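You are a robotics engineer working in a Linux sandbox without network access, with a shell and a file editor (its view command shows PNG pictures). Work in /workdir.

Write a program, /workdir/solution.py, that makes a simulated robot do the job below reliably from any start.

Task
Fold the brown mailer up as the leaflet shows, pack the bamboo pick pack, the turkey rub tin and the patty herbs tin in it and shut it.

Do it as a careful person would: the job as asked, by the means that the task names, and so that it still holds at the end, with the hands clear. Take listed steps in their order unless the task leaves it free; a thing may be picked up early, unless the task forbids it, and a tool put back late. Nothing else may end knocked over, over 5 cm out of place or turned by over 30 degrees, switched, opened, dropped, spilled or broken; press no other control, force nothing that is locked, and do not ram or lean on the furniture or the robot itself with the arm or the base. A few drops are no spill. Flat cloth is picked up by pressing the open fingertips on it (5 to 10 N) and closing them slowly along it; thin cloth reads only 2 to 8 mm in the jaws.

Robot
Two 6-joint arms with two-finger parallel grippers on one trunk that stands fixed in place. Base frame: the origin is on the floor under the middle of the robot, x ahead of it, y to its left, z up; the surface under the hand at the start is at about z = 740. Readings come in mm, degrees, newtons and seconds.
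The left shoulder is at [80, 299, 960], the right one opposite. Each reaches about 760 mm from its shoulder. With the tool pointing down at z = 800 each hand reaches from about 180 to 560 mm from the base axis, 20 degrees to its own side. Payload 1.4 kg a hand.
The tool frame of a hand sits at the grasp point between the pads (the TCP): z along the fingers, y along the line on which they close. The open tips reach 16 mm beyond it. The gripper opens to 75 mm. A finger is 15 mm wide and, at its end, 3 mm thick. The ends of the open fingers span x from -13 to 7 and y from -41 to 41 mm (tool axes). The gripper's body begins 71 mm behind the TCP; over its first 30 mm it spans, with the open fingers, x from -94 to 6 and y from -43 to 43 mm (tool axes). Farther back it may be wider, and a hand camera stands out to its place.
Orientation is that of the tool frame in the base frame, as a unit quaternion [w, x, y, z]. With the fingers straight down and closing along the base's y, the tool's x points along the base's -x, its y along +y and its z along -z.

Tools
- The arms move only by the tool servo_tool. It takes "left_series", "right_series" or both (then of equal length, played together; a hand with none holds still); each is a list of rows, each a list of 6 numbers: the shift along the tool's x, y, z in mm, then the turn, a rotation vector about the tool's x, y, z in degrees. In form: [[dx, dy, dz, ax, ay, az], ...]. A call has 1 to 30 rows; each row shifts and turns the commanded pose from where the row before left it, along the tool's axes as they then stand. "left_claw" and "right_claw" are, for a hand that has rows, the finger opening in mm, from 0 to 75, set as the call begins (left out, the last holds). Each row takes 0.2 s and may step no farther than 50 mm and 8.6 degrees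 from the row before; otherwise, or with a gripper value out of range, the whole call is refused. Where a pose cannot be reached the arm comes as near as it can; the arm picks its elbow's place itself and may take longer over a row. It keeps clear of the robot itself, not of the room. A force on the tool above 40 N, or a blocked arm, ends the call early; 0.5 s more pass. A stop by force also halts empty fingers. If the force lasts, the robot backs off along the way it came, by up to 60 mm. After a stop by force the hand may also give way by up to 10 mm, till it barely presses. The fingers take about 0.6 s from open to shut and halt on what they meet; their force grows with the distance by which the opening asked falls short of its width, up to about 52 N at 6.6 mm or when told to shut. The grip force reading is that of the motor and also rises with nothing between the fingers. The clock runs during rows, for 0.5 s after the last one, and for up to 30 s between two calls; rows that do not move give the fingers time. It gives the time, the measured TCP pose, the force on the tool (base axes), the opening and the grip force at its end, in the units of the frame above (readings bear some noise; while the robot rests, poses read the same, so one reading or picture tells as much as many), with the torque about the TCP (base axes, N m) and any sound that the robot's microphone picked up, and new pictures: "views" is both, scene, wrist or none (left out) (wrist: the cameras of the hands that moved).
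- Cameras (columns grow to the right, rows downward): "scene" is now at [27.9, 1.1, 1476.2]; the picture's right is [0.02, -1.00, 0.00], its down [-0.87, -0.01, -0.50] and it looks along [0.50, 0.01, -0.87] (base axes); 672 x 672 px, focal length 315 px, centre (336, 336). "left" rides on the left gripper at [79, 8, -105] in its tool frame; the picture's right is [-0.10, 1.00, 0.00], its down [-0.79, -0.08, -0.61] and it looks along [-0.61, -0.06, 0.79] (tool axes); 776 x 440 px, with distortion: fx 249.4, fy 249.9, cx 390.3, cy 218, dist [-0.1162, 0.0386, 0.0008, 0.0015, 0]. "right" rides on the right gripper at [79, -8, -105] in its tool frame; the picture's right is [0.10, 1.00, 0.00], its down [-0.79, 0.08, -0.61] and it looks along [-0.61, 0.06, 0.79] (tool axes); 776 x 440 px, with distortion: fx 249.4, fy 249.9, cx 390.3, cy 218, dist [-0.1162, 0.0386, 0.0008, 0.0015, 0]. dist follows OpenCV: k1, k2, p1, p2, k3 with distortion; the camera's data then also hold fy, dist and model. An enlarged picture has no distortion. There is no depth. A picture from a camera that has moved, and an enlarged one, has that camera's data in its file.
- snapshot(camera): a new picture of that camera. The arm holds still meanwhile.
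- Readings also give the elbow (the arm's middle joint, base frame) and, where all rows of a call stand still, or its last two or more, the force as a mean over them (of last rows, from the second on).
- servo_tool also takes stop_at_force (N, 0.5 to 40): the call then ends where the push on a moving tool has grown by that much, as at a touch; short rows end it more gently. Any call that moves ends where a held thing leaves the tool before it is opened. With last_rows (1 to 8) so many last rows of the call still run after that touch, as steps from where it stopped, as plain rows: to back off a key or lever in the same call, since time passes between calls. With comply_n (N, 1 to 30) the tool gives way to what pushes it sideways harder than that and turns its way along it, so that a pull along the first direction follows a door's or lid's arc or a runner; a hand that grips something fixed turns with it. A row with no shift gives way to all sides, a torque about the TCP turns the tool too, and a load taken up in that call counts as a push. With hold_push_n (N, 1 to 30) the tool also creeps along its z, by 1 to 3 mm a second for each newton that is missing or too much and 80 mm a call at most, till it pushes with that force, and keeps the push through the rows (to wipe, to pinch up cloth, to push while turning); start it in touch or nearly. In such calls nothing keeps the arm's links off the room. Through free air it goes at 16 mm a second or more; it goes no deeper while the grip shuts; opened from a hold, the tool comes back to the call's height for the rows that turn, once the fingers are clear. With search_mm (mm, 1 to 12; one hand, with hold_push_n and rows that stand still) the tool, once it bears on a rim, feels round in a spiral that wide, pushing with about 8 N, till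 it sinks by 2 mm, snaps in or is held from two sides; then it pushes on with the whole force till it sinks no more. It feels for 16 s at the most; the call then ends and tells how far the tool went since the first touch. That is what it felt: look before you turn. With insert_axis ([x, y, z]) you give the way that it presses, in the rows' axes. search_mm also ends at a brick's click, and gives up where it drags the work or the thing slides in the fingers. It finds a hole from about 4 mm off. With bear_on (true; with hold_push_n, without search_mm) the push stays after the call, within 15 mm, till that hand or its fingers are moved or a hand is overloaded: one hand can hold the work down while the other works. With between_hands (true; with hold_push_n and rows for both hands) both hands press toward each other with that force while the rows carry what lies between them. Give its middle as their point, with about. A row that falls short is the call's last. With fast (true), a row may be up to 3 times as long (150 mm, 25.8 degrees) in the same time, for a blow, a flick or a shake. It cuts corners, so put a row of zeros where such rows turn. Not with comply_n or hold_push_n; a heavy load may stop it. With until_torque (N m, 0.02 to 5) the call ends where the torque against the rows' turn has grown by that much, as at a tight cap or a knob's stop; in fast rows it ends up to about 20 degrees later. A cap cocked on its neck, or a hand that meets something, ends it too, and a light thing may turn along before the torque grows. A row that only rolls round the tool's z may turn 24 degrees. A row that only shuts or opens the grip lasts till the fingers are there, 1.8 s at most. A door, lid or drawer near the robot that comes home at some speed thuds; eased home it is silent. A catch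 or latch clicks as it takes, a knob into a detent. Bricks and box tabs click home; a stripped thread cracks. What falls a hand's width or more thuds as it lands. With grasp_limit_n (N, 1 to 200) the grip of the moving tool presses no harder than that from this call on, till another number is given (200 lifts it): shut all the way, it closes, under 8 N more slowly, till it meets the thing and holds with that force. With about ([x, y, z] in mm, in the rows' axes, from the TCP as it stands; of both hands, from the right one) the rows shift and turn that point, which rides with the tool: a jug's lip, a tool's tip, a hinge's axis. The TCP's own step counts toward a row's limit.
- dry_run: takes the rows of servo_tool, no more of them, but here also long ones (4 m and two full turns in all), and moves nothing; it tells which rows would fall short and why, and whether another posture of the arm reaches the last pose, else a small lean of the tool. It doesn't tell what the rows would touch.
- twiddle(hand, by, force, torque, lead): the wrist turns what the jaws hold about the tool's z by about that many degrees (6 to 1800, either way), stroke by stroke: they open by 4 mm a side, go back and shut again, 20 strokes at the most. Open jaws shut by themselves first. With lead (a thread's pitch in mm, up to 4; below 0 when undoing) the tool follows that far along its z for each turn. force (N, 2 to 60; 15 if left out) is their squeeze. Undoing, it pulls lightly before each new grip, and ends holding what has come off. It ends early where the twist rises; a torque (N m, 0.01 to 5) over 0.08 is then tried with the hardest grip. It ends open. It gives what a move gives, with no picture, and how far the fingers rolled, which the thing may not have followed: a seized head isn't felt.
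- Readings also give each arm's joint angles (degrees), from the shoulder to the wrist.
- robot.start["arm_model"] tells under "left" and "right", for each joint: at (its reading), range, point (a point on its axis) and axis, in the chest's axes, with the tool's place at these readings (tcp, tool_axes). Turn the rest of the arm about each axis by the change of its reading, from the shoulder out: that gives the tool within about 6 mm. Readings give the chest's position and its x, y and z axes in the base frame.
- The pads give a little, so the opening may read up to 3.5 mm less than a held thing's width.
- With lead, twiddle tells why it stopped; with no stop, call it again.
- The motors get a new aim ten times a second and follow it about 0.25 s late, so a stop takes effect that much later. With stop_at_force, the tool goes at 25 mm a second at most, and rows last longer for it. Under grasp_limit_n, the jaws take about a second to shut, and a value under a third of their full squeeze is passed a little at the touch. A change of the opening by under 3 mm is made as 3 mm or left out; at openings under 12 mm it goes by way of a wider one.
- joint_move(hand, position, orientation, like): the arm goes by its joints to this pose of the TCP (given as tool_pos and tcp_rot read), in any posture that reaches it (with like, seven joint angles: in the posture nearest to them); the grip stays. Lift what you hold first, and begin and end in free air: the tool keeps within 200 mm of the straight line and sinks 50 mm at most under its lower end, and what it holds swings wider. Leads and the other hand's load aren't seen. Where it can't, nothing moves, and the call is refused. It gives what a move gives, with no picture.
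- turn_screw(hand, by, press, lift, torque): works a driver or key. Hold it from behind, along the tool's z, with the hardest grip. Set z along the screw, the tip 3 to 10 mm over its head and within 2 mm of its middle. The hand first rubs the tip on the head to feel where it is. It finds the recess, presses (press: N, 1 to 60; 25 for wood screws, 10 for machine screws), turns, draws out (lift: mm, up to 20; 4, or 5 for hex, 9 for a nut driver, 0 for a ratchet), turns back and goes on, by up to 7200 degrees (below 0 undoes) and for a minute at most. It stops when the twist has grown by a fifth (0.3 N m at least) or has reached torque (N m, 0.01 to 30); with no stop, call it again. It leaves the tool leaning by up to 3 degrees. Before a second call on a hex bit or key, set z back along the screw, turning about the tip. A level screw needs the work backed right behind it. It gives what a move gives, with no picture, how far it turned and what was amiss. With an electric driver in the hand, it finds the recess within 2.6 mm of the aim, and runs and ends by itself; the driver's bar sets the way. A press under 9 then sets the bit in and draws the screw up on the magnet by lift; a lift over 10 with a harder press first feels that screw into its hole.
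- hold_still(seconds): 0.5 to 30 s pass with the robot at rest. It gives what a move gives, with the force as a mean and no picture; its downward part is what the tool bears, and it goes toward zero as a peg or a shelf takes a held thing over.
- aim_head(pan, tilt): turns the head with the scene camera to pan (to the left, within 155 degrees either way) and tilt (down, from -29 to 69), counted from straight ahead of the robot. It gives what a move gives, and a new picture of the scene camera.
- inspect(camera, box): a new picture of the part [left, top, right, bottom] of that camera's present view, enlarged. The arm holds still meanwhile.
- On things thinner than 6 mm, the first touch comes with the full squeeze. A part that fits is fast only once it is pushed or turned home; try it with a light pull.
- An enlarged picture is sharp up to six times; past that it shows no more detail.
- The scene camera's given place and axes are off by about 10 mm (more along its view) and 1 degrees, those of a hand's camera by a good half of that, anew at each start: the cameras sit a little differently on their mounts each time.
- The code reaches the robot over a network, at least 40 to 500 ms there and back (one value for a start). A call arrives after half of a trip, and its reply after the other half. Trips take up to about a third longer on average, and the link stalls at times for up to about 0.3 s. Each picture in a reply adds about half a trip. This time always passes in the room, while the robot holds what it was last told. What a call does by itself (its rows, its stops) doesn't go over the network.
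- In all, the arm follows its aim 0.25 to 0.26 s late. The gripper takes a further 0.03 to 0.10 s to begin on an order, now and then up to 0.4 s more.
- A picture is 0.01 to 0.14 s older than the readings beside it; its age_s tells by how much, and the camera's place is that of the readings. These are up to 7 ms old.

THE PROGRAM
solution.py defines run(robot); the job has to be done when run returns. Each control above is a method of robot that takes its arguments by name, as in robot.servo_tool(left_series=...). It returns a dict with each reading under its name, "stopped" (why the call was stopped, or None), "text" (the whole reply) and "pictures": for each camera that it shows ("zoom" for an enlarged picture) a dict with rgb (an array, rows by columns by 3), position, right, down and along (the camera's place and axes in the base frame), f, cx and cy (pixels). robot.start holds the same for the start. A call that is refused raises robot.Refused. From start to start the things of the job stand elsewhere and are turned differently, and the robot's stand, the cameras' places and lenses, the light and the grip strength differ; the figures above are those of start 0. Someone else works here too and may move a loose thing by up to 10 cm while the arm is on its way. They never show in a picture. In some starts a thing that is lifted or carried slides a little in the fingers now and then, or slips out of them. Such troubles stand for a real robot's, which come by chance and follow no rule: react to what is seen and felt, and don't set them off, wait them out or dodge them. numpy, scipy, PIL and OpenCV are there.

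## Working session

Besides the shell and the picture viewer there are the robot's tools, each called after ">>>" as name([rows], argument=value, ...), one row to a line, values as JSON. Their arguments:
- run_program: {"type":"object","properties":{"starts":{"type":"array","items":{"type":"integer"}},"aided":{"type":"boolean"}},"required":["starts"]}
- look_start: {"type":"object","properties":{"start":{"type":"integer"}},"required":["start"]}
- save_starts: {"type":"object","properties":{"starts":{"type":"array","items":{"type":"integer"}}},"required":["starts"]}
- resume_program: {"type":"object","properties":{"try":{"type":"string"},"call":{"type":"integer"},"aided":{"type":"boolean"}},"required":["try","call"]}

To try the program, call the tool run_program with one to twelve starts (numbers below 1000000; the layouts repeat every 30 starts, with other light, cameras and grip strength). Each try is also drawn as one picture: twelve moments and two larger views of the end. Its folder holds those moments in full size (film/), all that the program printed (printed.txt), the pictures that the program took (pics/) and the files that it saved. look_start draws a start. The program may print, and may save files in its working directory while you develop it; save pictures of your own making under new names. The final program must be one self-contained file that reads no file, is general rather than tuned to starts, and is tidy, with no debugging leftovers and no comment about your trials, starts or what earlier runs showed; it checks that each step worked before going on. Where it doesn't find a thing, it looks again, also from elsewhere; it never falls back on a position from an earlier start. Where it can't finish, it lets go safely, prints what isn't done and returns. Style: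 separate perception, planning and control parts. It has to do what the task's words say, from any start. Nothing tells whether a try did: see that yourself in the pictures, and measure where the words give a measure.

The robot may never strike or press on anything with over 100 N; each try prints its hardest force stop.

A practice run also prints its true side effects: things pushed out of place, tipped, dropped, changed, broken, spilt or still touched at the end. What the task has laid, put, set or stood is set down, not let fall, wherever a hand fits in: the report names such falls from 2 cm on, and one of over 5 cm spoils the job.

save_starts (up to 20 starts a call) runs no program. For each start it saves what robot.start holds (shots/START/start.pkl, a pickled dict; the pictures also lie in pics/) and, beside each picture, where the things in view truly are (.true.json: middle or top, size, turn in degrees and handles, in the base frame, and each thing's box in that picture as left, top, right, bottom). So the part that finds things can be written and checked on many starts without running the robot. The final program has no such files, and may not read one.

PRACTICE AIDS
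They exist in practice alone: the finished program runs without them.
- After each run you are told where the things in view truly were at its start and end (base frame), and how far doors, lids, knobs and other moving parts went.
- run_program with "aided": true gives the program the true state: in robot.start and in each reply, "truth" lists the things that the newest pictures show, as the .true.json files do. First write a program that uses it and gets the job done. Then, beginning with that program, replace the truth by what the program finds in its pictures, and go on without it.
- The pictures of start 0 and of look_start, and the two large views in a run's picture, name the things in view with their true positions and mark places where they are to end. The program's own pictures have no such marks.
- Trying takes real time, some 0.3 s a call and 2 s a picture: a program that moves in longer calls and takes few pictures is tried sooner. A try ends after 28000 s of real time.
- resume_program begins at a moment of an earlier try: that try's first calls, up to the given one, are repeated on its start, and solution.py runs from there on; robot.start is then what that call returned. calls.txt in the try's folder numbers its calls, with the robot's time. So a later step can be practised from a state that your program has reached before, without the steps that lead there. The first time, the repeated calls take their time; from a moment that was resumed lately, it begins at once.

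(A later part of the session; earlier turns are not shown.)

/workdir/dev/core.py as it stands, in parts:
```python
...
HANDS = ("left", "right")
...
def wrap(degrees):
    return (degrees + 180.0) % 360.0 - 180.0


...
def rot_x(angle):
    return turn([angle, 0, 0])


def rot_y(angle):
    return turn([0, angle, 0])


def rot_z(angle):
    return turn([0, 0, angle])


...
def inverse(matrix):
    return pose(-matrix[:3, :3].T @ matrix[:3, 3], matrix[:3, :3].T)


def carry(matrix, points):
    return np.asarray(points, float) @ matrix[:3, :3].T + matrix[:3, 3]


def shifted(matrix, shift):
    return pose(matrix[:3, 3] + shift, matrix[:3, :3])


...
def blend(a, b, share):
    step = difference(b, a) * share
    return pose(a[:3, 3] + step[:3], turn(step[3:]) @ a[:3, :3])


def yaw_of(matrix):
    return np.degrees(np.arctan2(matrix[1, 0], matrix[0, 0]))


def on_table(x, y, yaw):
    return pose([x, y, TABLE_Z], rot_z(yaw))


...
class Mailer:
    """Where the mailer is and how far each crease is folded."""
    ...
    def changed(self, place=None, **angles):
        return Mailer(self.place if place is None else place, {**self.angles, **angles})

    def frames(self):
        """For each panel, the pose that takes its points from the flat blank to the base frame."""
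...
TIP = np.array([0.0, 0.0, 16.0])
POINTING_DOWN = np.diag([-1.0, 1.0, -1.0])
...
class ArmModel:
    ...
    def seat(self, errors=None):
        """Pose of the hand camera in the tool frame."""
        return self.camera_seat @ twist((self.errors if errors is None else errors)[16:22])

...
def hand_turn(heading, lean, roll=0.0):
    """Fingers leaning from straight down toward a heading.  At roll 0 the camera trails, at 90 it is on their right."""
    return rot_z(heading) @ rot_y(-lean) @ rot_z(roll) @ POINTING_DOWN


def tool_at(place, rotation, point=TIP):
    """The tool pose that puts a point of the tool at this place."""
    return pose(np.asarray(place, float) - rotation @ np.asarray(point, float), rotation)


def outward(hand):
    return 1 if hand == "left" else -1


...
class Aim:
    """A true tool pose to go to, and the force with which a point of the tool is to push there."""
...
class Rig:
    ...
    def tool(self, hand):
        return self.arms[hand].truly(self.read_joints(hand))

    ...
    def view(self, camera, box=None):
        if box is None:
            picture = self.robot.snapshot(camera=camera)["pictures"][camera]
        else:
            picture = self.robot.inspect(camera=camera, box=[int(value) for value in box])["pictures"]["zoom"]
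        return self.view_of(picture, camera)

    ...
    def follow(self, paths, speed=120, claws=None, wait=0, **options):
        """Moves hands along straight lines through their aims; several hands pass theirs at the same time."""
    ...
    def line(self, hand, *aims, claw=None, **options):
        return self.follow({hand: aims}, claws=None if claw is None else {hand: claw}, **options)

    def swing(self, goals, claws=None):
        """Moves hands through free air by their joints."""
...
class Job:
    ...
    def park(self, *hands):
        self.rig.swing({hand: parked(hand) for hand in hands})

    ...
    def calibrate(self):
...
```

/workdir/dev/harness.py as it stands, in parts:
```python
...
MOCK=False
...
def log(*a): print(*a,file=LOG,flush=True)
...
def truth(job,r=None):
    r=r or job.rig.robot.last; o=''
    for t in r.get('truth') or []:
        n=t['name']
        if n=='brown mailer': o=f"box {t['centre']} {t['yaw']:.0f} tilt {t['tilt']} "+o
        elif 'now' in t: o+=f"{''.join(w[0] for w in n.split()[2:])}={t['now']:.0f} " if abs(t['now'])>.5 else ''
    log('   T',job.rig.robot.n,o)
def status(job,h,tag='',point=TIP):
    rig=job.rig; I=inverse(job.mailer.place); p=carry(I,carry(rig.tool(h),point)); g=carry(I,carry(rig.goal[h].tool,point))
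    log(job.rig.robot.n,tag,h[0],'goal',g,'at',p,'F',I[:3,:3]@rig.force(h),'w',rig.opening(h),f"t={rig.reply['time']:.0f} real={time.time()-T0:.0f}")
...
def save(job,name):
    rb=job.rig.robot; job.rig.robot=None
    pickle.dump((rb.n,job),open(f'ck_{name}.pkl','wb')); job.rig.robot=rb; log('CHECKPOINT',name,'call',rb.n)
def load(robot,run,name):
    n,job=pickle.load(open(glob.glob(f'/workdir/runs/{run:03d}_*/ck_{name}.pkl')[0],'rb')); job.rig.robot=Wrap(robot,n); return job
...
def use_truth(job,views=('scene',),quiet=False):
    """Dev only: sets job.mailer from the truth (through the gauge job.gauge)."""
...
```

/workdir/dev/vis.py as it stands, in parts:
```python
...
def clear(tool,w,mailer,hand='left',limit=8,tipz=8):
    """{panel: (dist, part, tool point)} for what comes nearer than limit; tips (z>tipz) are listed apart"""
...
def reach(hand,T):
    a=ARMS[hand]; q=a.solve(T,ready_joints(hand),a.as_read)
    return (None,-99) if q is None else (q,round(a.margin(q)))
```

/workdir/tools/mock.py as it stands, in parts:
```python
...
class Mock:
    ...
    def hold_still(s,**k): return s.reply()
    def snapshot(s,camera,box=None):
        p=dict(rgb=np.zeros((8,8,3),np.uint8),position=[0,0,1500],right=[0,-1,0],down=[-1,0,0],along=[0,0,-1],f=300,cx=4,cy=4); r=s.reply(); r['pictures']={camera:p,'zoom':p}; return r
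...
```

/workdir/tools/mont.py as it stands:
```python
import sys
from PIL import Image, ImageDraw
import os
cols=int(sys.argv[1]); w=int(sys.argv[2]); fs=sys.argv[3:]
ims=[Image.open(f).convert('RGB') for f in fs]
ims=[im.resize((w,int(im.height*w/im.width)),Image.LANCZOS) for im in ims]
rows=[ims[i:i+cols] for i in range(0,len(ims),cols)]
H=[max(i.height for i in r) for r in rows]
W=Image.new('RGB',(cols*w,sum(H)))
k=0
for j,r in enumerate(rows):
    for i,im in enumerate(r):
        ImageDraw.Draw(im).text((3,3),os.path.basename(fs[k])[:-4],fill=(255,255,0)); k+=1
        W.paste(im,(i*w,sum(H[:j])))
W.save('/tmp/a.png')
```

View /tmp/a.png

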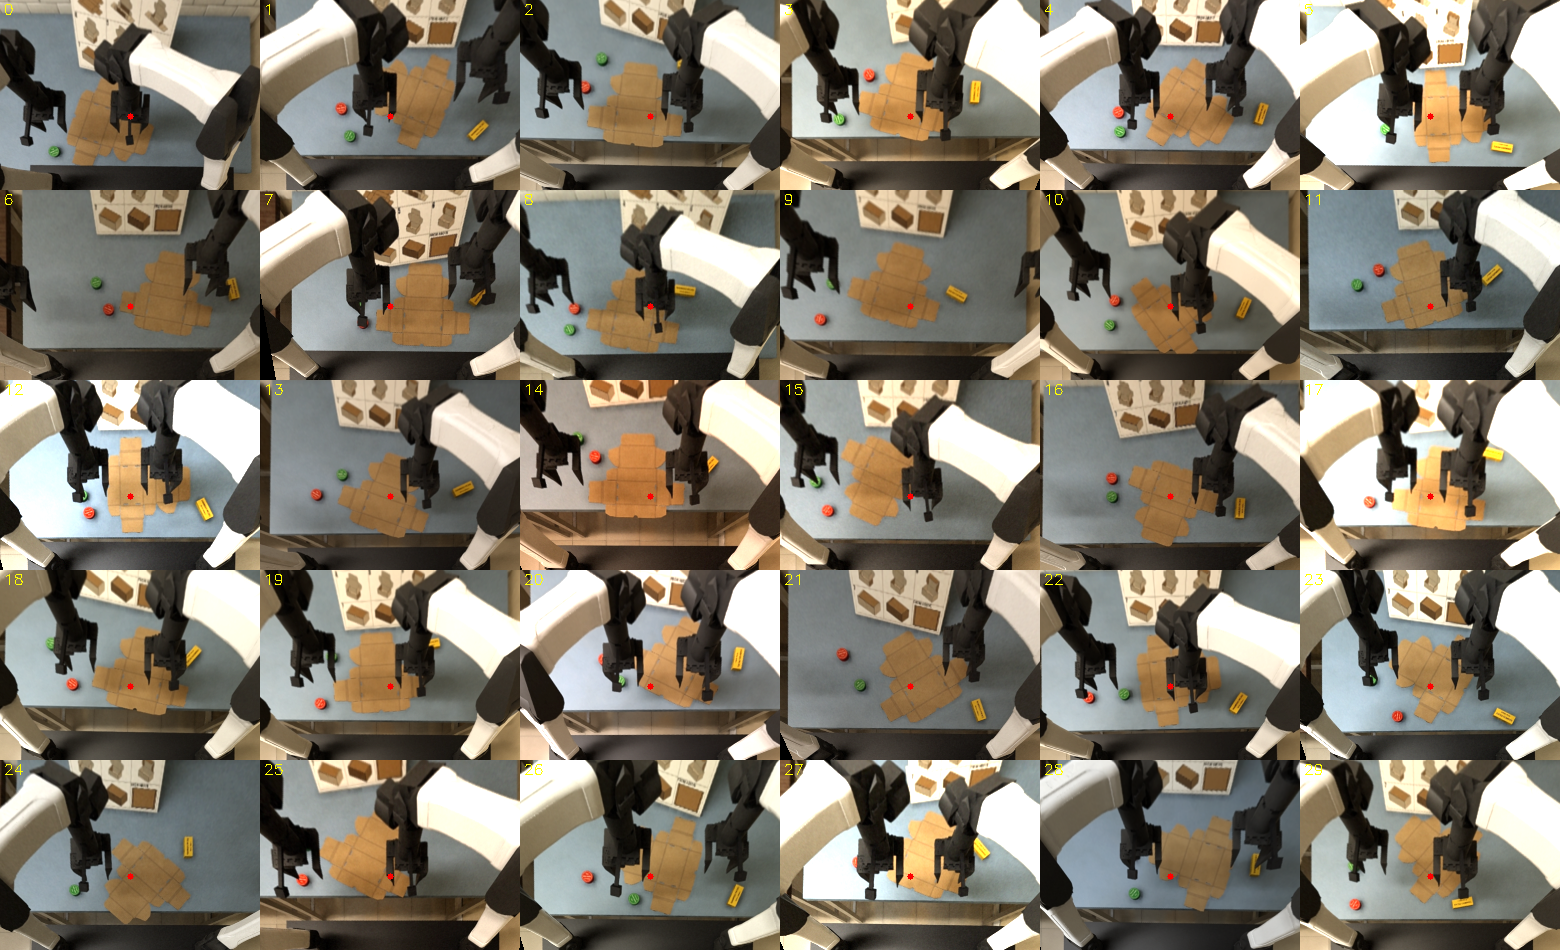

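```bash
cd /workdir; cat > solution.py <<'EOF'
import sys; sys.path.insert(0,'/workdir/dev')
from harness import *
def run(robot):
    job=load(robot,8,'cal'); rig=job.rig
    job.gauge=job.mailer.place@inverse(on_table(439.3,76,-91.2))
    c=np.array([6,0,16.])
    def drag(goal,N):
        start=job.mailer.place; d=wrap(yaw_of(goal)-yaw_of(start))
        spots={h:carry(inverse(start),start[:3,3]+rot_z(-d/2)@[0,outward(h)*100,3]) for h in HANDS}
        R={h:hand_turn(-outward(h)*45,30) for h in HANDS}
        A=lambda h,s,up=0,n=0:Aim(tool_at(carry(blend(start,goal,s),spots[h])+[0,0,up],R[h],c),[0,0,-n],c)
        rig.swing({h:A(h,0,40).tool for h in HANDS},claws={h:0 for h in HANDS})
        rig.follow({h:[A(h,0,4),A(h,0,0,N)] for h in HANDS},speed=60); use_truth(job)
        rig.follow({h:[A(h,s,0,N) for s in (.25,.5,.75,1)] for h in HANDS},speed=80); use_truth(job)
        for h in HANDS: status(job,h,point=c)
        rig.follow({h:[A(h,1),A(h,1,40)] for h in HANDS}); use_truth(job); log('goal',goal[:2,3],yaw_of(goal))
    drag(on_table(425,30,-50),7)
    drag(on_table(420,0,-90),5)
    job.park('left','right'); use_truth(job)
    job.calibrate(); log(job.mailer.place[:2,3],yaw_of(job.mailer.place),len(job.calibration.sightings),np.abs(job.calibration.misses).mean())
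    fit=job.mailer.place; use_truth(job); job.gauge=fit@inverse(inverse(job.gauge)@job.mailer.place); use_truth(job)
    save(job,'centred')
EOF
sed -i 's/^    def snapshot/    def snapshot/' tools/mock.py; python3 tools/mock.py
```

```text
MOCK FAIL ['core.py:377'] error("OpenCV(4.12.0) /io/opencv/modules/imgproc/src/resize.cpp:4208: error: (-215:Assertion failed) !ssize.empty() in function 'resize'\n")
```

>>> resume_program(try="008_start14", call=28, aided=true)

```text
start 14: the program ran to its end; ended at 126 s after 46 calls; force stops 0; side effects: none; picture: runs/015_start14/film.png
truly, at the start (base frame, mm): brown mailer middle [439.0, 76.0, 741.0], turned -91.0 degrees; bamboo pick pack middle [556.0, -266.0, 749.0], turned -41.0 degrees; brown mailer inside top [443.0, 76.0, 743.0], turned -91.0 degrees; turkey rub tin middle [604.0, 272.0, 750.0], turned 77.0 degrees; patty herbs tin middle [692.0, 356.0, 750.0], turned 65.0 degrees; brown mailer right front ear middle [350.0, -42.0, 741.0], turned to -0.0 degrees (shut 90.0, open 0.0); brown mailer left inner wall middle [444.0, 275.0, 741.0], turned to 0.0 degrees (shut 90.0, open 0.0); brown mailer left front ear middle [356.0, 198.0, 741.0], turned to -0.0 degrees (shut 90.0, open 0.0); brown mailer left wall top middle [443.0, 241.0, 741.0], turned to 0.0 degrees (shut 90.0, open 0.0); brown mailer right inner wall middle [434.0, -123.0, 741.0], turned to 0.0 degrees (shut 90.0, open 0.0); brown mailer right wall top middle [435.0, -89.0, 741.0], turned to 0.0 degrees (shut 90.0, open 0.0); brown mailer left outer wall middle [443.0, 206.0, 741.0], turned to -0.0 degrees (shut 90.0, open 0.0); brown mailer right outer wall middle [436.0, -54.0, 741.0], turned to -0.0 degrees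 (shut 90.0, open 0.0); brown mailer front wall middle [352.0, 78.0, 741.0], turned to -0.0 degrees (shut 90.0, open 0.0); brown mailer left back ear middle [529.0, 194.0, 741.0], turned to 0.0 degrees (shut 90.0, open 0.0); brown mailer right back ear middle [523.0, -46.0, 741.0], turned to 0.0 degrees (shut 90.0, open 0.0)
truly, at the end (base frame, mm): brown mailer middle [440.0, 19.0, 742.0], turned -78.0 degrees; bamboo pick pack middle [556.0, -266.0, 749.0], turned -41.0 degrees; brown mailer inside top [444.0, 20.0, 743.0], turned -78.0 degrees; turkey rub tin middle [604.0, 272.0, 750.0], turned 77.0 degrees; patty herbs tin middle [692.0, 356.0, 750.0], turned 65.0 degrees; brown mailer left inner wall middle [399.0, 214.0, 742.0], turned to 0.0 degrees (shut 90.0, open 0.0); brown mailer left wall top middle [406.0, 181.0, 742.0], turned to 0.0 degrees (shut 90.0, open 0.0); brown mailer left outer wall middle [413.0, 147.0, 742.0], turned to 0.0 degrees (shut 90.0, open 0.0); brown mailer left front ear middle [330.0, 119.0, 742.0], turned to 0.0 degrees (shut 90.0, open 0.0); brown mailer right inner wall middle [481.0, -176.0, 742.0], turned to 0.0 degrees (shut 90.0, open 0.0); brown mailer right front ear middle [380.0, -116.0, 742.0], turned to 0.0 degrees (shut 90.0, open 0.0); brown mailer right wall top middle [474.0, -142.0, 742.0], turned to 0.0 degrees (shut 90.0, open 0.0); brown mailer left back ear middle [500.0, 155.0, 742.0], turned to 0.0 degrees (shut 90.0, open 0.0); brown mailer right outer wall middle [467.0, -108.0, 742.0], turned to 0.0 degrees (shut 90.0, open 0.0); brown mailer left lid wing middle [588.0, 163.0, 742.0], turned to 0.0 degrees (shut 90.0, open 0.0)
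truly, parts that move: brown mailer right front ear turns from 90 (shut) to 0 (open) degrees: -0 at the start, -0 to -0 on the way, 0 at the end; brown mailer left inner wall turns from 90 (shut) to 0 (open) degrees: 0 at the start, 0 to 0 on the way, 0 at the end; brown mailer left front ear turns from 90 (shut) to 0 (open) degrees: -0 at the start, -0 to -0 on the way, 0 at the end; brown mailer left wall top turns from 90 (shut) to 0 (open) degrees: 0 at the start, 0 to 0 on the way, 0 at the end; brown mailer right inner wall turns from 90 (shut) to 0 (open) degrees: 0 at the start, 0 to 0 on the way, 0 at the end; brown mailer right wall top turns from 90 (shut) to 0 (open) degrees: 0 at the start, 0 to 0 on the way, 0 at the end; brown mailer left outer wall turns from 90 (shut) to 0 (open) degrees: -0 at the start, -0 to -0 on the way, 0 at the end; brown mailer right outer wall turns from 90 (shut) to 0 (open) degrees: -0 at the start, -0 to -0 on the way, 0 at the end
```

```bash
cd /workdir; cat runs/$(ls runs | tail -1)/log.txt
```

```text
   T 31 [425.6  70.9] -92.2 z 741.0 tilt 0 
   T 33 [418.7  43.9] -70.2 z 741.0 tilt 0 
33  l goal [-84.8  -0.8   3. ] at [-90.7  15.9   2.3] F [-0.3  2.3  2.5] w 0.0 t=62 real=13
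33  r goal [115.2   3.4   3. ] at [102.9 -10.3   1.6] F [-0.8 -3.1  8.1] w 0.0 t=62 real=13
   T 35 [413.8  36.3] -67.5 z 742.0 tilt 0 
goal [425.  30.] -50.0
   T 38 [413.7  36.2] -67.5 z 741.0 tilt 0 
   T 40 [423.8  14.7] -78.7 z 741.0 tilt 0 
40  l goal [-78.7  31.6   3. ] at [-91.3  21.6   1.7] F [-5.5 -3.2  9.8] w 0.0 t=67 real=21
40  r goal [106.1 -44.9   3. ] at [102.2 -36.    2.7] F [-0.3  2.7  4.5] w 0.0 t=67 real=21
   T 42 [425.4  14.1] -79.0 z 742.0 tilt 0 
goal [420.   0.] -90.0
   T 44 [425.4  14.1] -79.1 z 742.0 tilt 0 
[426.3  13.7] -78.80699459431183 23 0.8536187751432842
   T 73 [425.4  14.1] -79.1 z 742.0 tilt 0 
   T 74 [426.3  13.7] -78.8 z 742.0 tilt 0 
CHECKPOINT centred call 74
```

```bash
cd /workdir; cat > tools/mockfix.py <<'EOF'
EOF
rm tools/mockfix.py; sed -i 's/^harness.load=load; harness.MOCK=True/harness.load=load; harness.MOCK=True; core.Job.calibrate=lambda *a,**k:None/' tools/mock.py
cat > solution.py <<'EOF'
import sys; sys.path.insert(0,'/workdir/dev')
from harness import *
def run(robot):
    job=load(robot,15,'centred'); rig=job.rig
    c=np.array([6,0,16.])
    def drag(goal,N):
        start=job.mailer.place; d=wrap(yaw_of(goal)-yaw_of(start))
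        spots={h:carry(inverse(start),start[:3,3]+rot_z(-d/2)@[0,outward(h)*100,3]) for h in HANDS}
        R={h:hand_turn(-outward(h)*45,30) for h in HANDS}
        at=lambda h,s:carry(blend(start,goal,s),spots[h])
        A=lambda h,p,n=0:Aim(tool_at(p,R[h],c),[0,0,-n],c)
        rig.swing({h:A(h,at(h,0)+[0,0,40]).tool for h in HANDS},claws={h:0 for h in HANDS})
        rig.follow({h:[A(h,at(h,0)+[0,0,4]),A(h,at(h,0),N)] for h in HANDS},speed=60)
        tip=lambda h:carry(rig.tool(h),c)
        ends={h:carry(goal@inverse(start),tip(h))*[1,1,0]+[0,0,743] for h in HANDS}
        rig.follow({h:[A(h,at(h,s),N) for s in (.25,.5,.75,1)] for h in HANDS},speed=80); use_truth(job)
        lead={h:ends[h].copy() for h in HANDS}
        for i in range(3):
            for h in HANDS: lead[h]+=(ends[h]-tip(h))*[1,1,0]
            log({h:ends[h]-tip(h) for h in HANDS})
            rig.follow({h:[A(h,lead[h],N)] for h in HANDS},speed=80)
        use_truth(job)
        here={h:tip(h) for h in HANDS}
        rig.follow({h:[A(h,here[h],N),A(h,here[h]),A(h,here[h]+[0,0,40])] for h in HANDS}); use_truth(job); log('goal',goal[:2,3],yaw_of(goal))
    drag(on_table(420,0,-90),5)
    job.park('left','right'); use_truth(job)
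    save(job,'centred')
EOF
python3 tools/mock.py
```

```text
mock ok 14 s
```

>>> resume_program(try="015_start14", call=74, aided=true)

```text
start 14: the program ran to its end; ended at 140 s after 12 calls; force stops 0; side effects: none; picture: runs/016_start14/film.png
truly, at the start (base frame, mm): brown mailer middle [439.0, 76.0, 741.0], turned -91.0 degrees; bamboo pick pack middle [556.0, -266.0, 749.0], turned -41.0 degrees; brown mailer inside top [443.0, 76.0, 743.0], turned -91.0 degrees; turkey rub tin middle [604.0, 272.0, 750.0], turned 77.0 degrees; patty herbs tin middle [692.0, 356.0, 750.0], turned 65.0 degrees; brown mailer right front ear middle [350.0, -42.0, 741.0], turned to -0.0 degrees (shut 90.0, open 0.0); brown mailer left inner wall middle [444.0, 275.0, 741.0], turned to 0.0 degrees (shut 90.0, open 0.0); brown mailer left front ear middle [356.0, 198.0, 741.0], turned to -0.0 degrees (shut 90.0, open 0.0); brown mailer left wall top middle [443.0, 241.0, 741.0], turned to 0.0 degrees (shut 90.0, open 0.0); brown mailer right inner wall middle [434.0, -123.0, 741.0], turned to 0.0 degrees (shut 90.0, open 0.0); brown mailer right wall top middle [435.0, -89.0, 741.0], turned to 0.0 degrees (shut 90.0, open 0.0); brown mailer left outer wall middle [443.0, 206.0, 741.0], turned to -0.0 degrees (shut 90.0, open 0.0); brown mailer right outer wall middle [436.0, -54.0, 741.0], turned to -0.0 degrees (shut 90.0, open 0.0); brown mailer front wall middle [352.0, 78.0, 741.0], turned to -0.0 degrees (shut 90.0, open 0.0); brown mailer left back ear middle [529.0, 194.0, 741.0], turned to 0.0 degrees (shut 90.0, open 0.0); brown mailer right back ear middle [523.0, -46.0, 741.0], turned to 0.0 degrees (shut 90.0, open 0.0)
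truly, at the end (base frame, mm): brown mailer middle [439.0, 8.0, 742.0], turned -86.0 degrees; bamboo pick pack middle [556.0, -266.0, 749.0], turned -41.0 degrees; brown mailer inside top [443.0, 8.0, 743.0], turned -86.0 degrees; turkey rub tin middle [604.0, 272.0, 750.0], turned 77.0 degrees; patty herbs tin middle [692.0, 356.0, 750.0], turned 65.0 degrees; brown mailer left inner wall middle [425.0, 206.0, 742.0], turned to 0.0 degrees (shut 90.0, open 0.0); brown mailer right inner wall middle [452.0, -191.0, 742.0], turned to 0.0 degrees (shut 90.0, open 0.0); brown mailer left wall top middle [427.0, 172.0, 742.0], turned to 0.0 degrees (shut 90.0, open 0.0); brown mailer right front ear middle [360.0, -118.0, 742.0], turned to 0.0 degrees (shut 90.0, open 0.0); brown mailer right wall top middle [450.0, -157.0, 742.0], turned to 0.0 degrees (shut 90.0, open 0.0); brown mailer left front ear middle [344.0, 121.0, 742.0], turned to 0.0 degrees (shut 90.0, open 0.0); brown mailer left outer wall middle [430.0, 137.0, 742.0], turned to 0.0 degrees (shut 90.0, open 0.0); brown mailer right outer wall middle [448.0, -122.0, 742.0], turned to -0.0 degrees (shut 90.0, open 0.0); brown mailer left back ear middle [517.0, 133.0, 742.0], turned to 0.1 degrees (shut 90.0, open 0.0); brown mailer right back ear middle [533.0, -106.0, 742.0], turned to 0.0 degrees (shut 90.0, open 0.0)
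truly, parts that move: brown mailer right front ear turns from 90 (shut) to 0 (open) degrees: -0 at the start, -0 to -0 on the way, 0 at the end; brown mailer left inner wall turns from 90 (shut) to 0 (open) degrees: 0 at the start, 0 to 0 on the way, 0 at the end; brown mailer left front ear turns from 90 (shut) to 0 (open) degrees: -0 at the start, -0 to -0 on the way, 0 at the end; brown mailer left wall top turns from 90 (shut) to 0 (open) degrees: 0 at the start, 0 to 0 on the way, 0 at the end; brown mailer right inner wall turns from 90 (shut) to 0 (open) degrees: 0 at the start, 0 to 0 on the way, 0 at the end; brown mailer right wall top turns from 90 (shut) to 0 (open) degrees: 0 at the start, 0 to 0 on the way, 0 at the end; brown mailer left outer wall turns from 90 (shut) to 0 (open) degrees: -0 at the start, -0 to -0 on the way, 0 at the end; brown mailer right outer wall turns from 90 (shut) to 0 (open) degrees: -0 at the start, -0 to -0 on the way, -0 at the end
```

```bash
cd /workdir; cat runs/$(ls runs | tail -1)/log.txt
```

```text
   T 78 [425.9   6.6] -83.3 z 741.0 tilt 0 
{'left': array([ 5.1, -4.7,  0.1]), 'right': array([-12. ,  -6.7,  -0.3])}
{'left': array([ 1.5, -1.8,  0.3]), 'right': array([ 2.1,  1.2, -0.5])}
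{'left': array([ 1.2, -1.5,  0.5]), 'right': array([ 2.8,  1. , -0.1])}
   T 82 [424.2   2.4] -86.5 z 741.0 tilt 0 
   T 84 [424.7   2.3] -86.7 z 742.0 tilt 0 
goal [420.   0.] -90.0
   T 86 [424.8   2.4] -86.7 z 742.0 tilt 0 
CHECKPOINT centred call 86
```

```bash
cd /workdir; cat > /tmp/d1.py <<'EOF'
import sys,itertools; sys.path.insert(0,'/workdir/dev')
from vis import *
M=on_table(420,0,-90); MR=M[:3,:3]
def st(b,w=50): return Mailer(M,{'back':b,'lid':8 if b>0 else 0,'wing-':w})
bs=[0,15,40,65,90,115]
def lp(b,hd,ln,rl,y=170):
    x=np.interp(b,[0,15,40],[-95,-85,-65]); F=st(b).frames()['lid']
    return tool_at(carry(F,[x,y,2 if b==0 else -3]),MR@hand_turn(hd,ln,rl))
for hd,ln,rl in itertools.product((10,25),(50,58),(-90,90)):
    o=[]
    for b in bs:
        T=lp(b,hd,ln,rl); c=clear(T,0,st(b),limit=3); o.append(f"{reach('left',T)[1]}:"+','.join(f'{k}{v[0]}{v[1]}' for k,v in c.items() if '@' not in k))
    print(hd,ln,rl,o)
res=[]
states=[st(b) for b in (0,90,105,118)]
for x,y,hd,ln,rl in itertools.product((30,70),(-35,-10),(110,130,150,170),(40,50,58),(-90,-45,0,45,90)):
    T=tool_at(carry(M,[x,y,3]),MR@hand_turn(hd,ln,rl)); q,m=reach('right',T)
    if m<8: continue
    d=min([v[0] for s in states for k,v in clear(T,0,s,'right',limit=30,tipz=-25).items() if '@' not in k]+[30])
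    res.append((d,m,x,y,hd,ln,rl))
for r in sorted(res)[::-1][:10]: print(r)
EOF
python3 /tmp/d1.py
```

```text
10 50 -90 ['-34:wing--1.5f+', '-32:lid0.6f+,wing--1.5f-', '-28:lid-1.5f+,wing--1.5f-', '-26:lid-1.5f+,wing--1.4f+', '-24:lid-1.5f-,wing--1.5f-', '-21:lid-1.5f+,wing--1.5f-']
10 50 90 ['30:wing--1.5f-', '36:lid1.3f-,wing--1.5f-', '42:lid-1.5f+,wing--1.5f+', '42:lid-1.5f-,wing--1.5f+', '43:lid-1.5f-,wing--1.5f+', '43:lid-1.5f+,wing-0.2f+']
10 58 -90 ['-31:wing-0.4f+,table2.0f-', '-29:lid1.8f+,wing--1.5f+', '-25:lid-1.5f-,wing--1.5f-', '-23:lid-1.5f-,wing--1.5f-', '-21:lid-1.5f+,wing--1.5f+', '-18:lid-1.5f-,wing--1.5f-']
10 58 90 ['33:wing-1.2f-,table2.0f+', '33:lid2.3f-,wing--1.5f-', '34:lid-1.5f-,wing--1.5f-', '35:lid-1.5f+,wing--1.5f-', '35:lid-1.5f+,wing--1.5f+', '36:lid-1.5f+,wing--1.2f+']
25 50 -90 ['-12:wing--1.5f+', '-10:lid1.0f-,wing--1.5f-', '-7:lid-1.5f-,wing--1.5f-', '-5:lid-1.5f+,wing--1.5f-', '-3:lid-1.5f-,wing--1.5f-', '0:lid-1.5f-,tuck1.4f+,wing--1.5f-']
25 50 90 ['47:wing--1.5f-', '48:lid1.1f+,wing--1.5f-', '49:lid-1.5f+,wing--1.5f+', '50:lid-1.5f-,wing--1.5f-', '51:lid-1.5f-,wing--1.5f-', '52:lid-1.5f+,wing--1.4f+']
25 58 -90 ['-8:wing--1.5f+,table2.0f-', '-7:lid0.5f-,wing--1.5f+', '-3:lid-1.4f-,wing--1.5f+', '-2:lid-1.5f-,wing--1.5f-', '0:lid-1.5f-,wing--1.5f+', '3:lid-1.5f+,wing--1.5f-']
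25 58 90 ['41:wing--0.2f-,table2.0f+', '42:lid0.9f+,wing--1.5f-', '43:lid-1.5f-,wing--1.5f+', '44:lid-1.5f-,wing--1.5f+', '45:lid-1.5f-,wing--1.5f+', '46:lid-1.4f+,wing--1.5f+']
(np.float64(24.5), 46, 30, -35, 110, 40, 90)
(np.float64(24.5), 37, 70, -35, 110, 40, 90)
(np.float64(24.0), 30, 70, -35, 130, 40, 90)
(np.float64(21.7), 18, 70, -35, 110, 40, -90)
(np.float64(19.6), 41, 70, -10, 110, 40, 90)
(np.float64(17.8), 43, 30, -10, 110, 50, 90)
(np.float64(17.8), 39, 30, -35, 110, 50, 90)
(np.float64(17.8), 35, 70, -10, 110, 50, 90)
(np.float64(17.8), 31, 70, -35, 110, 50, 90)
(np.float64(17.8), 31, 30, -35, 130, 50, 90)
```

```bash
cd /workdir; cat >> dev/harness.py <<'EOF'
def helpers(job):
    rig=job.rig
    P=lambda *p:carry(job.mailer.place,p)
    H=lambda *a:job.mailer.place[:3,:3]@hand_turn(*a)
    def see(h=None,c=TIP,views=None):
        use_truth(job,views or ((h,) if h else ('scene',)))
        if h: status(job,h,point=c)
    def hold(h,spot,turn_,N=18,claw=0,up=40):
        R=H(*turn_); rig.swing({h:tool_at(P(*spot,up),R)},claws={h:claw}); rig.line(h,tool_at(P(*spot,9),R),Aim(tool_at(P(*spot,6),R),[0,0,-N]),speed=60)
    def lift(h,up=60):
        T=rig.tool(h); rig.line(h,T,shifted(T,[0,0,up]))
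    return rig,P,H,see,hold,lift
EOF
cat > solution.py <<'EOF'
import sys; sys.path.insert(0,'/workdir/dev')
from harness import *
def run(robot):
    job=load(robot,16,'centred'); rig,P,H,see,hold,lift=helpers(job)
    hold('right',(30,-25),(110,40,90)); see()
    c=np.array([6,15,17]); n=5
    def A(wing,n=0,out=0,up=0,down=0):
        R=job.mailer.place[:3,:3]@rot_y(-14+wing/4)@rot_x(22)@rot_z(90)@POINTING_DOWN
        F=job.mailer.changed(**{'wing-':wing,'back':0,'lid':0}).frames()['wing-']
        return Aim(tool_at(carry(F,[-141.8-out,182,1+up]),R,c),F[:3,:3]@[n,0,-down],c)
    rig.swing({'left':A(0,0,8,30).tool},claws={'left':30}); rig.line('left',A(0,0,8,6),A(0,0,8,down=4),A(0,n,down=4),speed=30); see('left',c)
    def B(w): a=A(w,n); a.force+=job.mailer.changed(**{'wing-':w}).frames()['wing-'][:3,2]*min(w/22,1)*2; return a
    for ws in ((0,10,20,30),(40,50),(60,72)):
        rig.line('left',*[B(w) for w in ws],speed=50); see('left',c)
    rig.line('left',A(72,0,15),speed=50); see('left',c)
    T=shifted(rig.tool('left'),[0,40,30]); rig.line('left',T,claw=0)
    save(job,'wing')
    c=np.array([0,0,-4.])
    def L(b,x=-88,z=-9,f=3):
        F=job.mailer.changed(back=b,lid=min(b/3,8)).frames()['lid']
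        R=H(np.interp(b,[0,40,90,115],[15,0,-25,-35]),np.interp(b,[0,40,115],[56,52,40]),90)
        return Aim(tool_at(carry(F,[x,170,z]),R,c),F[:3,2]*f,c)
    rig.swing({'left':L(0,-175,45,0).tool}); rig.line('left',L(0,-170,16,0),L(0,-112,15,0),speed=60); see('left',c)
    rig.line('left',L(5,-105,8,2),L(12,-95,-2,3),speed=40); see('left',c)
    for bs in ((25,40),(55,70),(85,100),(113,)):
        rig.line('left',*[L(b) for b in bs],speed=80); see('left',c,('scene',))
    rig.line('left',L(100,f=0),L(80,-100,f=0),L(80,-170,f=0)); see('left',c,('scene',))
    save(job,'back')
EOF
python3 tools/mock.py
```

```text
MOCK FAIL [] Trouble("the left hand can't reach [600. 112. 806.]")
```

>>> resume_program(try="016_start14", call=86, aided=true)

```text
start 14: the program crashed; ended at 155 s after 8 calls; force stops 0; side effects: kit is still touched; picture: runs/017_start14/film.png
truly, at the start (base frame, mm): brown mailer middle [439.0, 76.0, 741.0], turned -91.0 degrees; bamboo pick pack middle [556.0, -266.0, 749.0], turned -41.0 degrees; brown mailer inside top [443.0, 76.0, 743.0], turned -91.0 degrees; turkey rub tin middle [604.0, 272.0, 750.0], turned 77.0 degrees; patty herbs tin middle [692.0, 356.0, 750.0], turned 65.0 degrees; brown mailer right front ear middle [350.0, -42.0, 741.0], turned to -0.0 degrees (shut 90.0, open 0.0); brown mailer left inner wall middle [444.0, 275.0, 741.0], turned to 0.0 degrees (shut 90.0, open 0.0); brown mailer left front ear middle [356.0, 198.0, 741.0], turned to -0.0 degrees (shut 90.0, open 0.0); brown mailer left wall top middle [443.0, 241.0, 741.0], turned to 0.0 degrees (shut 90.0, open 0.0); brown mailer right inner wall middle [434.0, -123.0, 741.0], turned to 0.0 degrees (shut 90.0, open 0.0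); brown mailer right wall top middle [435.0, -89.0, 741.0], turned to 0.0 degrees (shut 90.0, open 0.0); brown mailer left outer wall middle [443.0, 206.0, 741.0], turned to -0.0 degrees (shut 90.0, open 0.0); brown mailer right outer wall middle [436.0, -54.0, 741.0], turned to -0.0 degrees (shut 90.0, open 0.0); brown mailer front wall middle [352.0, 78.0, 741.0], turned to -0.0 degrees (shut 90.0, open 0.0); brown mailer left back ear middle [529.0, 194.0, 741.0], turned to 0.0 degrees (shut 90.0, open 0.0); brown mailer right back ear middle [523.0, -46.0, 741.0], turned to 0.0 degrees (shut 90.0, open 0.0)
truly, at the end (base frame, mm): brown mailer middle [442.0, 6.0, 741.0], turned -89.0 degrees; bamboo pick pack middle [556.0, -266.0, 749.0], turned -41.0 degrees; brown mailer inside top [446.0, 6.0, 743.0], turned -89.0 degrees; turkey rub tin middle [604.0, 272.0, 750.0], turned 77.0 degrees; patty herbs tin middle [692.0, 356.0, 750.0], turned 65.0 degrees; brown mailer left lid wing middle [614.0, 120.0, 742.0], turned to 1.1 degrees (shut 90.0, open 0.0); brown mailer front wall middle [354.0, 4.0, 742.0], turned to 0.0 degrees (shut 90.0, open 0.0); brown mailer left back ear middle [526.0, 127.0, 742.0], turned to 0.1 degrees (shut 90.0, open 0.0); brown mailer right front ear middle [358.0, -116.0, 742.0], turned to 0.0 degrees (shut 90.0, open 0.0); brown mailer right outer wall middle [445.0, -124.0, 742.0], turned to 0.0 degrees (shut 90.0, open 0.0); brown mailer lid middle [616.0, 10.0, 742.0], turned to -0.0 degrees (shut 90.0, open 0.0); brown mailer back wall middle [530.0, 8.0, 742.0], turned to 0.0 degrees (shut 90.0, open 0.0); brown mailer right wall top middle [446.0, -159.0, 742.0], turned to 0.0 degrees (shut 90.0, open 0.0); brown mailer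 tuck flap middle [699.0, 11.0, 742.0], turned to 0.0 degrees (shut 90.0, open 0.0); brown mailer right back ear middle [531.0, -112.0, 742.0], turned to 0.0 degrees (shut 90.0, open 0.0); brown mailer left front ear middle [353.0, 124.0, 742.0], turned to 0.0 degrees (shut 90.0, open 0.0)
truly, parts that move: brown mailer right front ear turns from 90 (shut) to 0 (open) degrees: -0 at the start, -0 to -0 on the way, 0 at the end; brown mailer left inner wall turns from 90 (shut) to 0 (open) degrees: 0 at the start, 0 to 0 on the way, 0 at the end; brown mailer left front ear turns from 90 (shut) to 0 (open) degrees: -0 at the start, -0 to -0 on the way, 0 at the end; brown mailer left wall top turns from 90 (shut) to 0 (open) degrees: 0 at the start, 0 to 0 on the way, 0 at the end; brown mailer right inner wall turns from 90 (shut) to 0 (open) degrees: 0 at the start, 0 to 0 on the way, 0 at the end; brown mailer right wall top turns from 90 (shut) to 0 (open) degrees: 0 at the start, 0 to 0 on the way, 0 at the end; brown mailer left outer wall turns from 90 (shut) to 0 (open) degrees: -0 at the start, -0 to -0 on the way, 0 at the end; brown mailer right outer wall turns from 90 (shut) to 0 (open) degrees: -0 at the start, -0 to -0 on the way, 0 at the end
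Traceback (most recent call last):
  File "solution.py", line 14, in run
    rig.line('left',*[B(w) for w in ws],speed=50); see('left',c)
    ~~~~~~~~^^^^^^^^^^^^^^^^^^^^^^^^^^^^^^^^^^^^^
  File "/workdir/dev/core.py", line 706, in line
    return self.follow({hand: aims}, claws=None if claw is None else {hand: claw}, **options)
           ~~~~~~~~~~~^^^^^^^^^^^^^^^^^^^^^^^^^^^^^^^^^^^^^^^^^^^^^^^^^^^^^^^^^^^^^^^^^^^^^^^
  File "/workdir/dev/core.py", line 697, in follow
    raise Trouble(f"the {hand} hand can't reach {np.round(tool[:3, 3])}")
core.Trouble: the left hand can't reach [607. 110. 802.]
```

```bash
cd /workdir; cat runs/$(ls runs | tail -1)/log.txt
```

```text
   T 89 [424.8   2.4] -86.7 z 741.0 tilt 0 
   T 92 [425.4   1.6] -87.0 z 741.0 tilt 0 
92  l goal [-143.7  180.5    1. ] at [-138.   176.9    1.7] F [-3.8  0.4  2. ] w 30.0 t=152 real=30
   T 94 [427.8  -0.1] -89.2 z 741.0 tilt 0 wing-=1
94  l goal [-143.3  174.4   28.5] at [-111.2  168.3   32.4] F [-2.4 -5.3  1.2] w 30.0 t=155 real=35
```

```bash
cd /workdir; cat >> dev/harness.py <<'EOF'
def closeup(job,h,c,half=22):
    if MOCK: return
    rig=job.rig; a=rig.arms[h]; p=carry(inverse(a.seat()),c); u=p[:2]/p[2]*249.4+[390,218]
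    v=rig.view(h,[u[0]-half*1.4,u[1]-half,u[0]+half*1.4,u[1]+half]); im=v.raw.astype(float); im=np.clip((im/np.percentile(im,97))**.6*240,0,255).astype(np.uint8)
    cv2.imwrite(f'close_{rig.robot.n:03d}.png',im[...,::-1]); truth(job)
EOF
cat > solution.py <<'EOF'
import sys; sys.path.insert(0,'/workdir/dev')
from harness import *
def run(robot):
    job=load(robot,16,'centred'); rig,P,H,see,hold,lift=helpers(job)
    hold('right',(20,20),(140,35,0),22,75); see()
    save(job,'held')
    c=np.array([6,15,17]); n=5
    def A(wing,n=0,out=0,up=0,down=0):
        R=job.mailer.place[:3,:3]@rot_y(-10)@rot_x(25)@rot_z(90)@POINTING_DOWN
        F=job.mailer.changed(**{'wing-':wing,'back':0,'lid':0}).frames()['wing-']
        return Aim(tool_at(carry(F,[-141.8-out,182,1+up]),R,c),F[:3,:3]@[n,0,-down],c)
    rig.swing({'left':A(0,0,8,30).tool},claws={'left':30})
    for a in (A(0,0,8,0,5),A(0,2,down=5),A(0,n,down=5),A(0,n),A(10,n),A(18,n),A(26,n),A(34,n),A(42,n)):
        rig.line('left',a,speed=30); status(job,'left',point=c); closeup(job,'left',c)
EOF
python3 tools/mock.py
```

```text
mock ok 21 s
```

>>> resume_program(try="016_start14", call=86, aided=true)

```text
start 14: the program ran to its end; ended at 163 s after 22 calls; force stops 0; side effects: kit is still touched; kit left dust is still touched; picture: runs/018_start14/film.png
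truly, at the start (base frame, mm): brown mailer middle [439.0, 76.0, 741.0], turned -91.0 degrees; bamboo pick pack middle [556.0, -266.0, 749.0], turned -41.0 degrees; brown mailer inside top [443.0, 76.0, 743.0], turned -91.0 degrees; turkey rub tin middle [604.0, 272.0, 750.0], turned 77.0 degrees; patty herbs tin middle [692.0, 356.0, 750.0], turned 65.0 degrees; brown mailer right front ear middle [350.0, -42.0, 741.0], turned to -0.0 degrees (shut 90.0, open 0.0); brown mailer left inner wall middle [444.0, 275.0, 741.0], turned to 0.0 degrees (shut 90.0, open 0.0); brown mailer left front ear middle [356.0, 198.0, 741.0], turned to -0.0 degrees (shut 90.0, open 0.0); brown mailer left wall top middle [443.0, 241.0, 741.0], turned to 0.0 degrees (shut 90.0, open 0.0); brown mailer right inner wall middle [434.0, -123.0, 741.0], turned to 0.0 degrees (shut 90.0, open 0.0); brown mailer right wall top middle [435.0, -89.0, 741.0], turned to 0.0 degrees (shut 90.0, open 0.0); brown mailer left outer wall middle [443.0, 206.0, 741.0], turned to -0.0 degrees (shut 90.0, open 0.0); brown mailer right outer wall middle [436.0, -54.0, 741.0], turned to -0.0 degrees (shut 90.0, open 0.0); brown mailer front wall middle [352.0, 78.0, 741.0], turned to -0.0 degrees (shut 90.0, open 0.0); brown mailer left back ear middle [529.0, 194.0, 741.0], turned to 0.0 degrees (shut 90.0, open 0.0); brown mailer right back ear middle [523.0, -46.0, 741.0], turned to 0.0 degrees (shut 90.0, open 0.0)
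truly, at the end (base frame, mm): brown mailer middle [439.0, 8.0, 741.0], turned -86.0 degrees; bamboo pick pack middle [556.0, -266.0, 749.0], turned -41.0 degrees; brown mailer inside top [443.0, 8.0, 743.0], turned -86.0 degrees; turkey rub tin middle [604.0, 272.0, 750.0], turned 77.0 degrees; patty herbs tin middle [692.0, 356.0, 750.0], turned 65.0 degrees; brown mailer left lid wing middle [606.0, 129.0, 752.0], turned to 10.4 degrees (shut 90.0, open 0.0); brown mailer back wall middle [527.0, 13.0, 743.0], turned to 2.8 degrees (shut 90.0, open 0.0); brown mailer left back ear middle [518.0, 133.0, 743.0], turned to 0.0 degrees (shut 90.0, open 0.0); brown mailer right outer wall middle [447.0, -122.0, 742.0], turned to 0.0 degrees (shut 90.0, open 0.0); brown mailer front wall middle [351.0, 2.0, 742.0], turned to 0.0 degrees (shut 90.0, open 0.0); brown mailer right back ear middle [533.0, -106.0, 743.0], turned to 0.0 degrees (shut 90.0, open 0.0); brown mailer lid middle [613.0, 19.0, 748.0], turned to 0.6 degrees (shut 90.0, open 0.0); brown mailer right front ear middle [360.0, -118.0, 742.0], turned to 0.0 degrees (shut 90.0, open 0.0); brown mailer right wall top middle [450.0, -157.0, 742.0], turned to 0.0 degrees (shut 90.0, open 0.0); brown mailer tuck flap middle [695.0, 24.0, 753.0], turned to 0.0 degrees (shut 90.0, open 0.0); brown mailer left outer wall middle [431.0, 137.0, 742.0], turned to 0.0 degrees (shut 90.0, open 0.0)
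truly, parts that move: brown mailer right front ear turns from 90 (shut) to 0 (open) degrees: -0 at the start, -0 to -0 on the way, 0 at the end; brown mailer left inner wall turns from 90 (shut) to 0 (open) degrees: 0 at the start, 0 to 0 on the way, 0 at the end; brown mailer left front ear turns from 90 (shut) to 0 (open) degrees: -0 at the start, -0 to -0 on the way, 0 at the end; brown mailer left wall top turns from 90 (shut) to 0 (open) degrees: 0 at the start, 0 to 0 on the way, 0 at the end; brown mailer right inner wall turns from 90 (shut) to 0 (open) degrees: 0 at the start, 0 to 0 on the way, 0 at the end; brown mailer right wall top turns from 90 (shut) to 0 (open) degrees: 0 at the start, 0 to 0 on the way, 0 at the end; brown mailer left outer wall turns from 90 (shut) to 0 (open) degrees: -0 at the start, -0 to -0 on the way, 0 at the end; brown mailer right outer wall turns from 90 (shut) to 0 (open) degrees: -0 at the start, -0 to -0 on the way, 0 at the end
```

```bash
cd /workdir; d=runs/$(ls runs | tail -1); cat $d/log.txt; python3 tools/mont.py 3 480 $d/close_*.png
```

```text
   T 89 [424.8   2.4] -86.7 z 741.0 tilt 0 
CHECKPOINT held call 89
91  l goal [-149.8  182.     1. ] at [-154.2  173.    -0. ] F [-2.5 -4.4  6.6] w 30.0 t=152 real=14
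   T 92 box [439.0, 8.0, 741.0] -86 tilt 0 
93  l goal [-141.8  182.     1. ] at [-149.8  172.     0.3] F [-4.3 -4.4  8. ] w 30.2 t=153 real=17
   T 94 box [439.0, 8.0, 741.0] -86 tilt 0 
95  l goal [-141.8  182.     1. ] at [-137.1  170.7    0.5] F [-5.  -5.5  5.8] w 30.2 t=155 real=20
   T 96 box [439.0, 8.0, 741.0] -86 tilt 0 
97  l goal [-141.8  182.     1. ] at [-136.9  171.9    2.3] F [-4.8 -3.7  3.5] w 30.2 t=156 real=23
   T 98 box [439.0, 8.0, 741.0] -86 tilt 0 
99  l goal [-141.1  182.    10.5] at [-136.8  171.9    3.3] F [-3.3  0.9  0.5] w 30.2 t=158 real=26
   T 100 box [439.0, 8.0, 741.0] -86 tilt 0 
101  l goal [-139.3  182.    18. ] at [-136.9  171.7    5.2] F [-3.6  2.   0. ] w 30.2 t=159 real=29
   T 102 box [439.0, 8.0, 741.0] -86 tilt 0 llw=2 
103  l goal [-136.5  182.    25.1] at [-136.7  171.5    8.7] F [-4.  -2.9 -1.6] w 30.2 t=160 real=32
   T 104 box [439.0, 8.0, 741.0] -86 tilt 0 llw=5 bw=1 
105  l goal [-132.7  182.    31.7] at [-136.4  171.2   14.6] F [-3.2 -0.6 -0.8] w 30.2 t=162 real=34
   T 106 box [439.0, 8.0, 741.0] -86 tilt 0 llw=8 bw=2 
107  l goal [-128.1  182.    37.8] at [-135.9  170.7   18.3] F [-4.4 -0.4 -1. ] w 30.2 t=163 real=37
   T 108 box [439.0, 8.0, 741.0] -86 tilt 0 llw=10 bw=3 
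```

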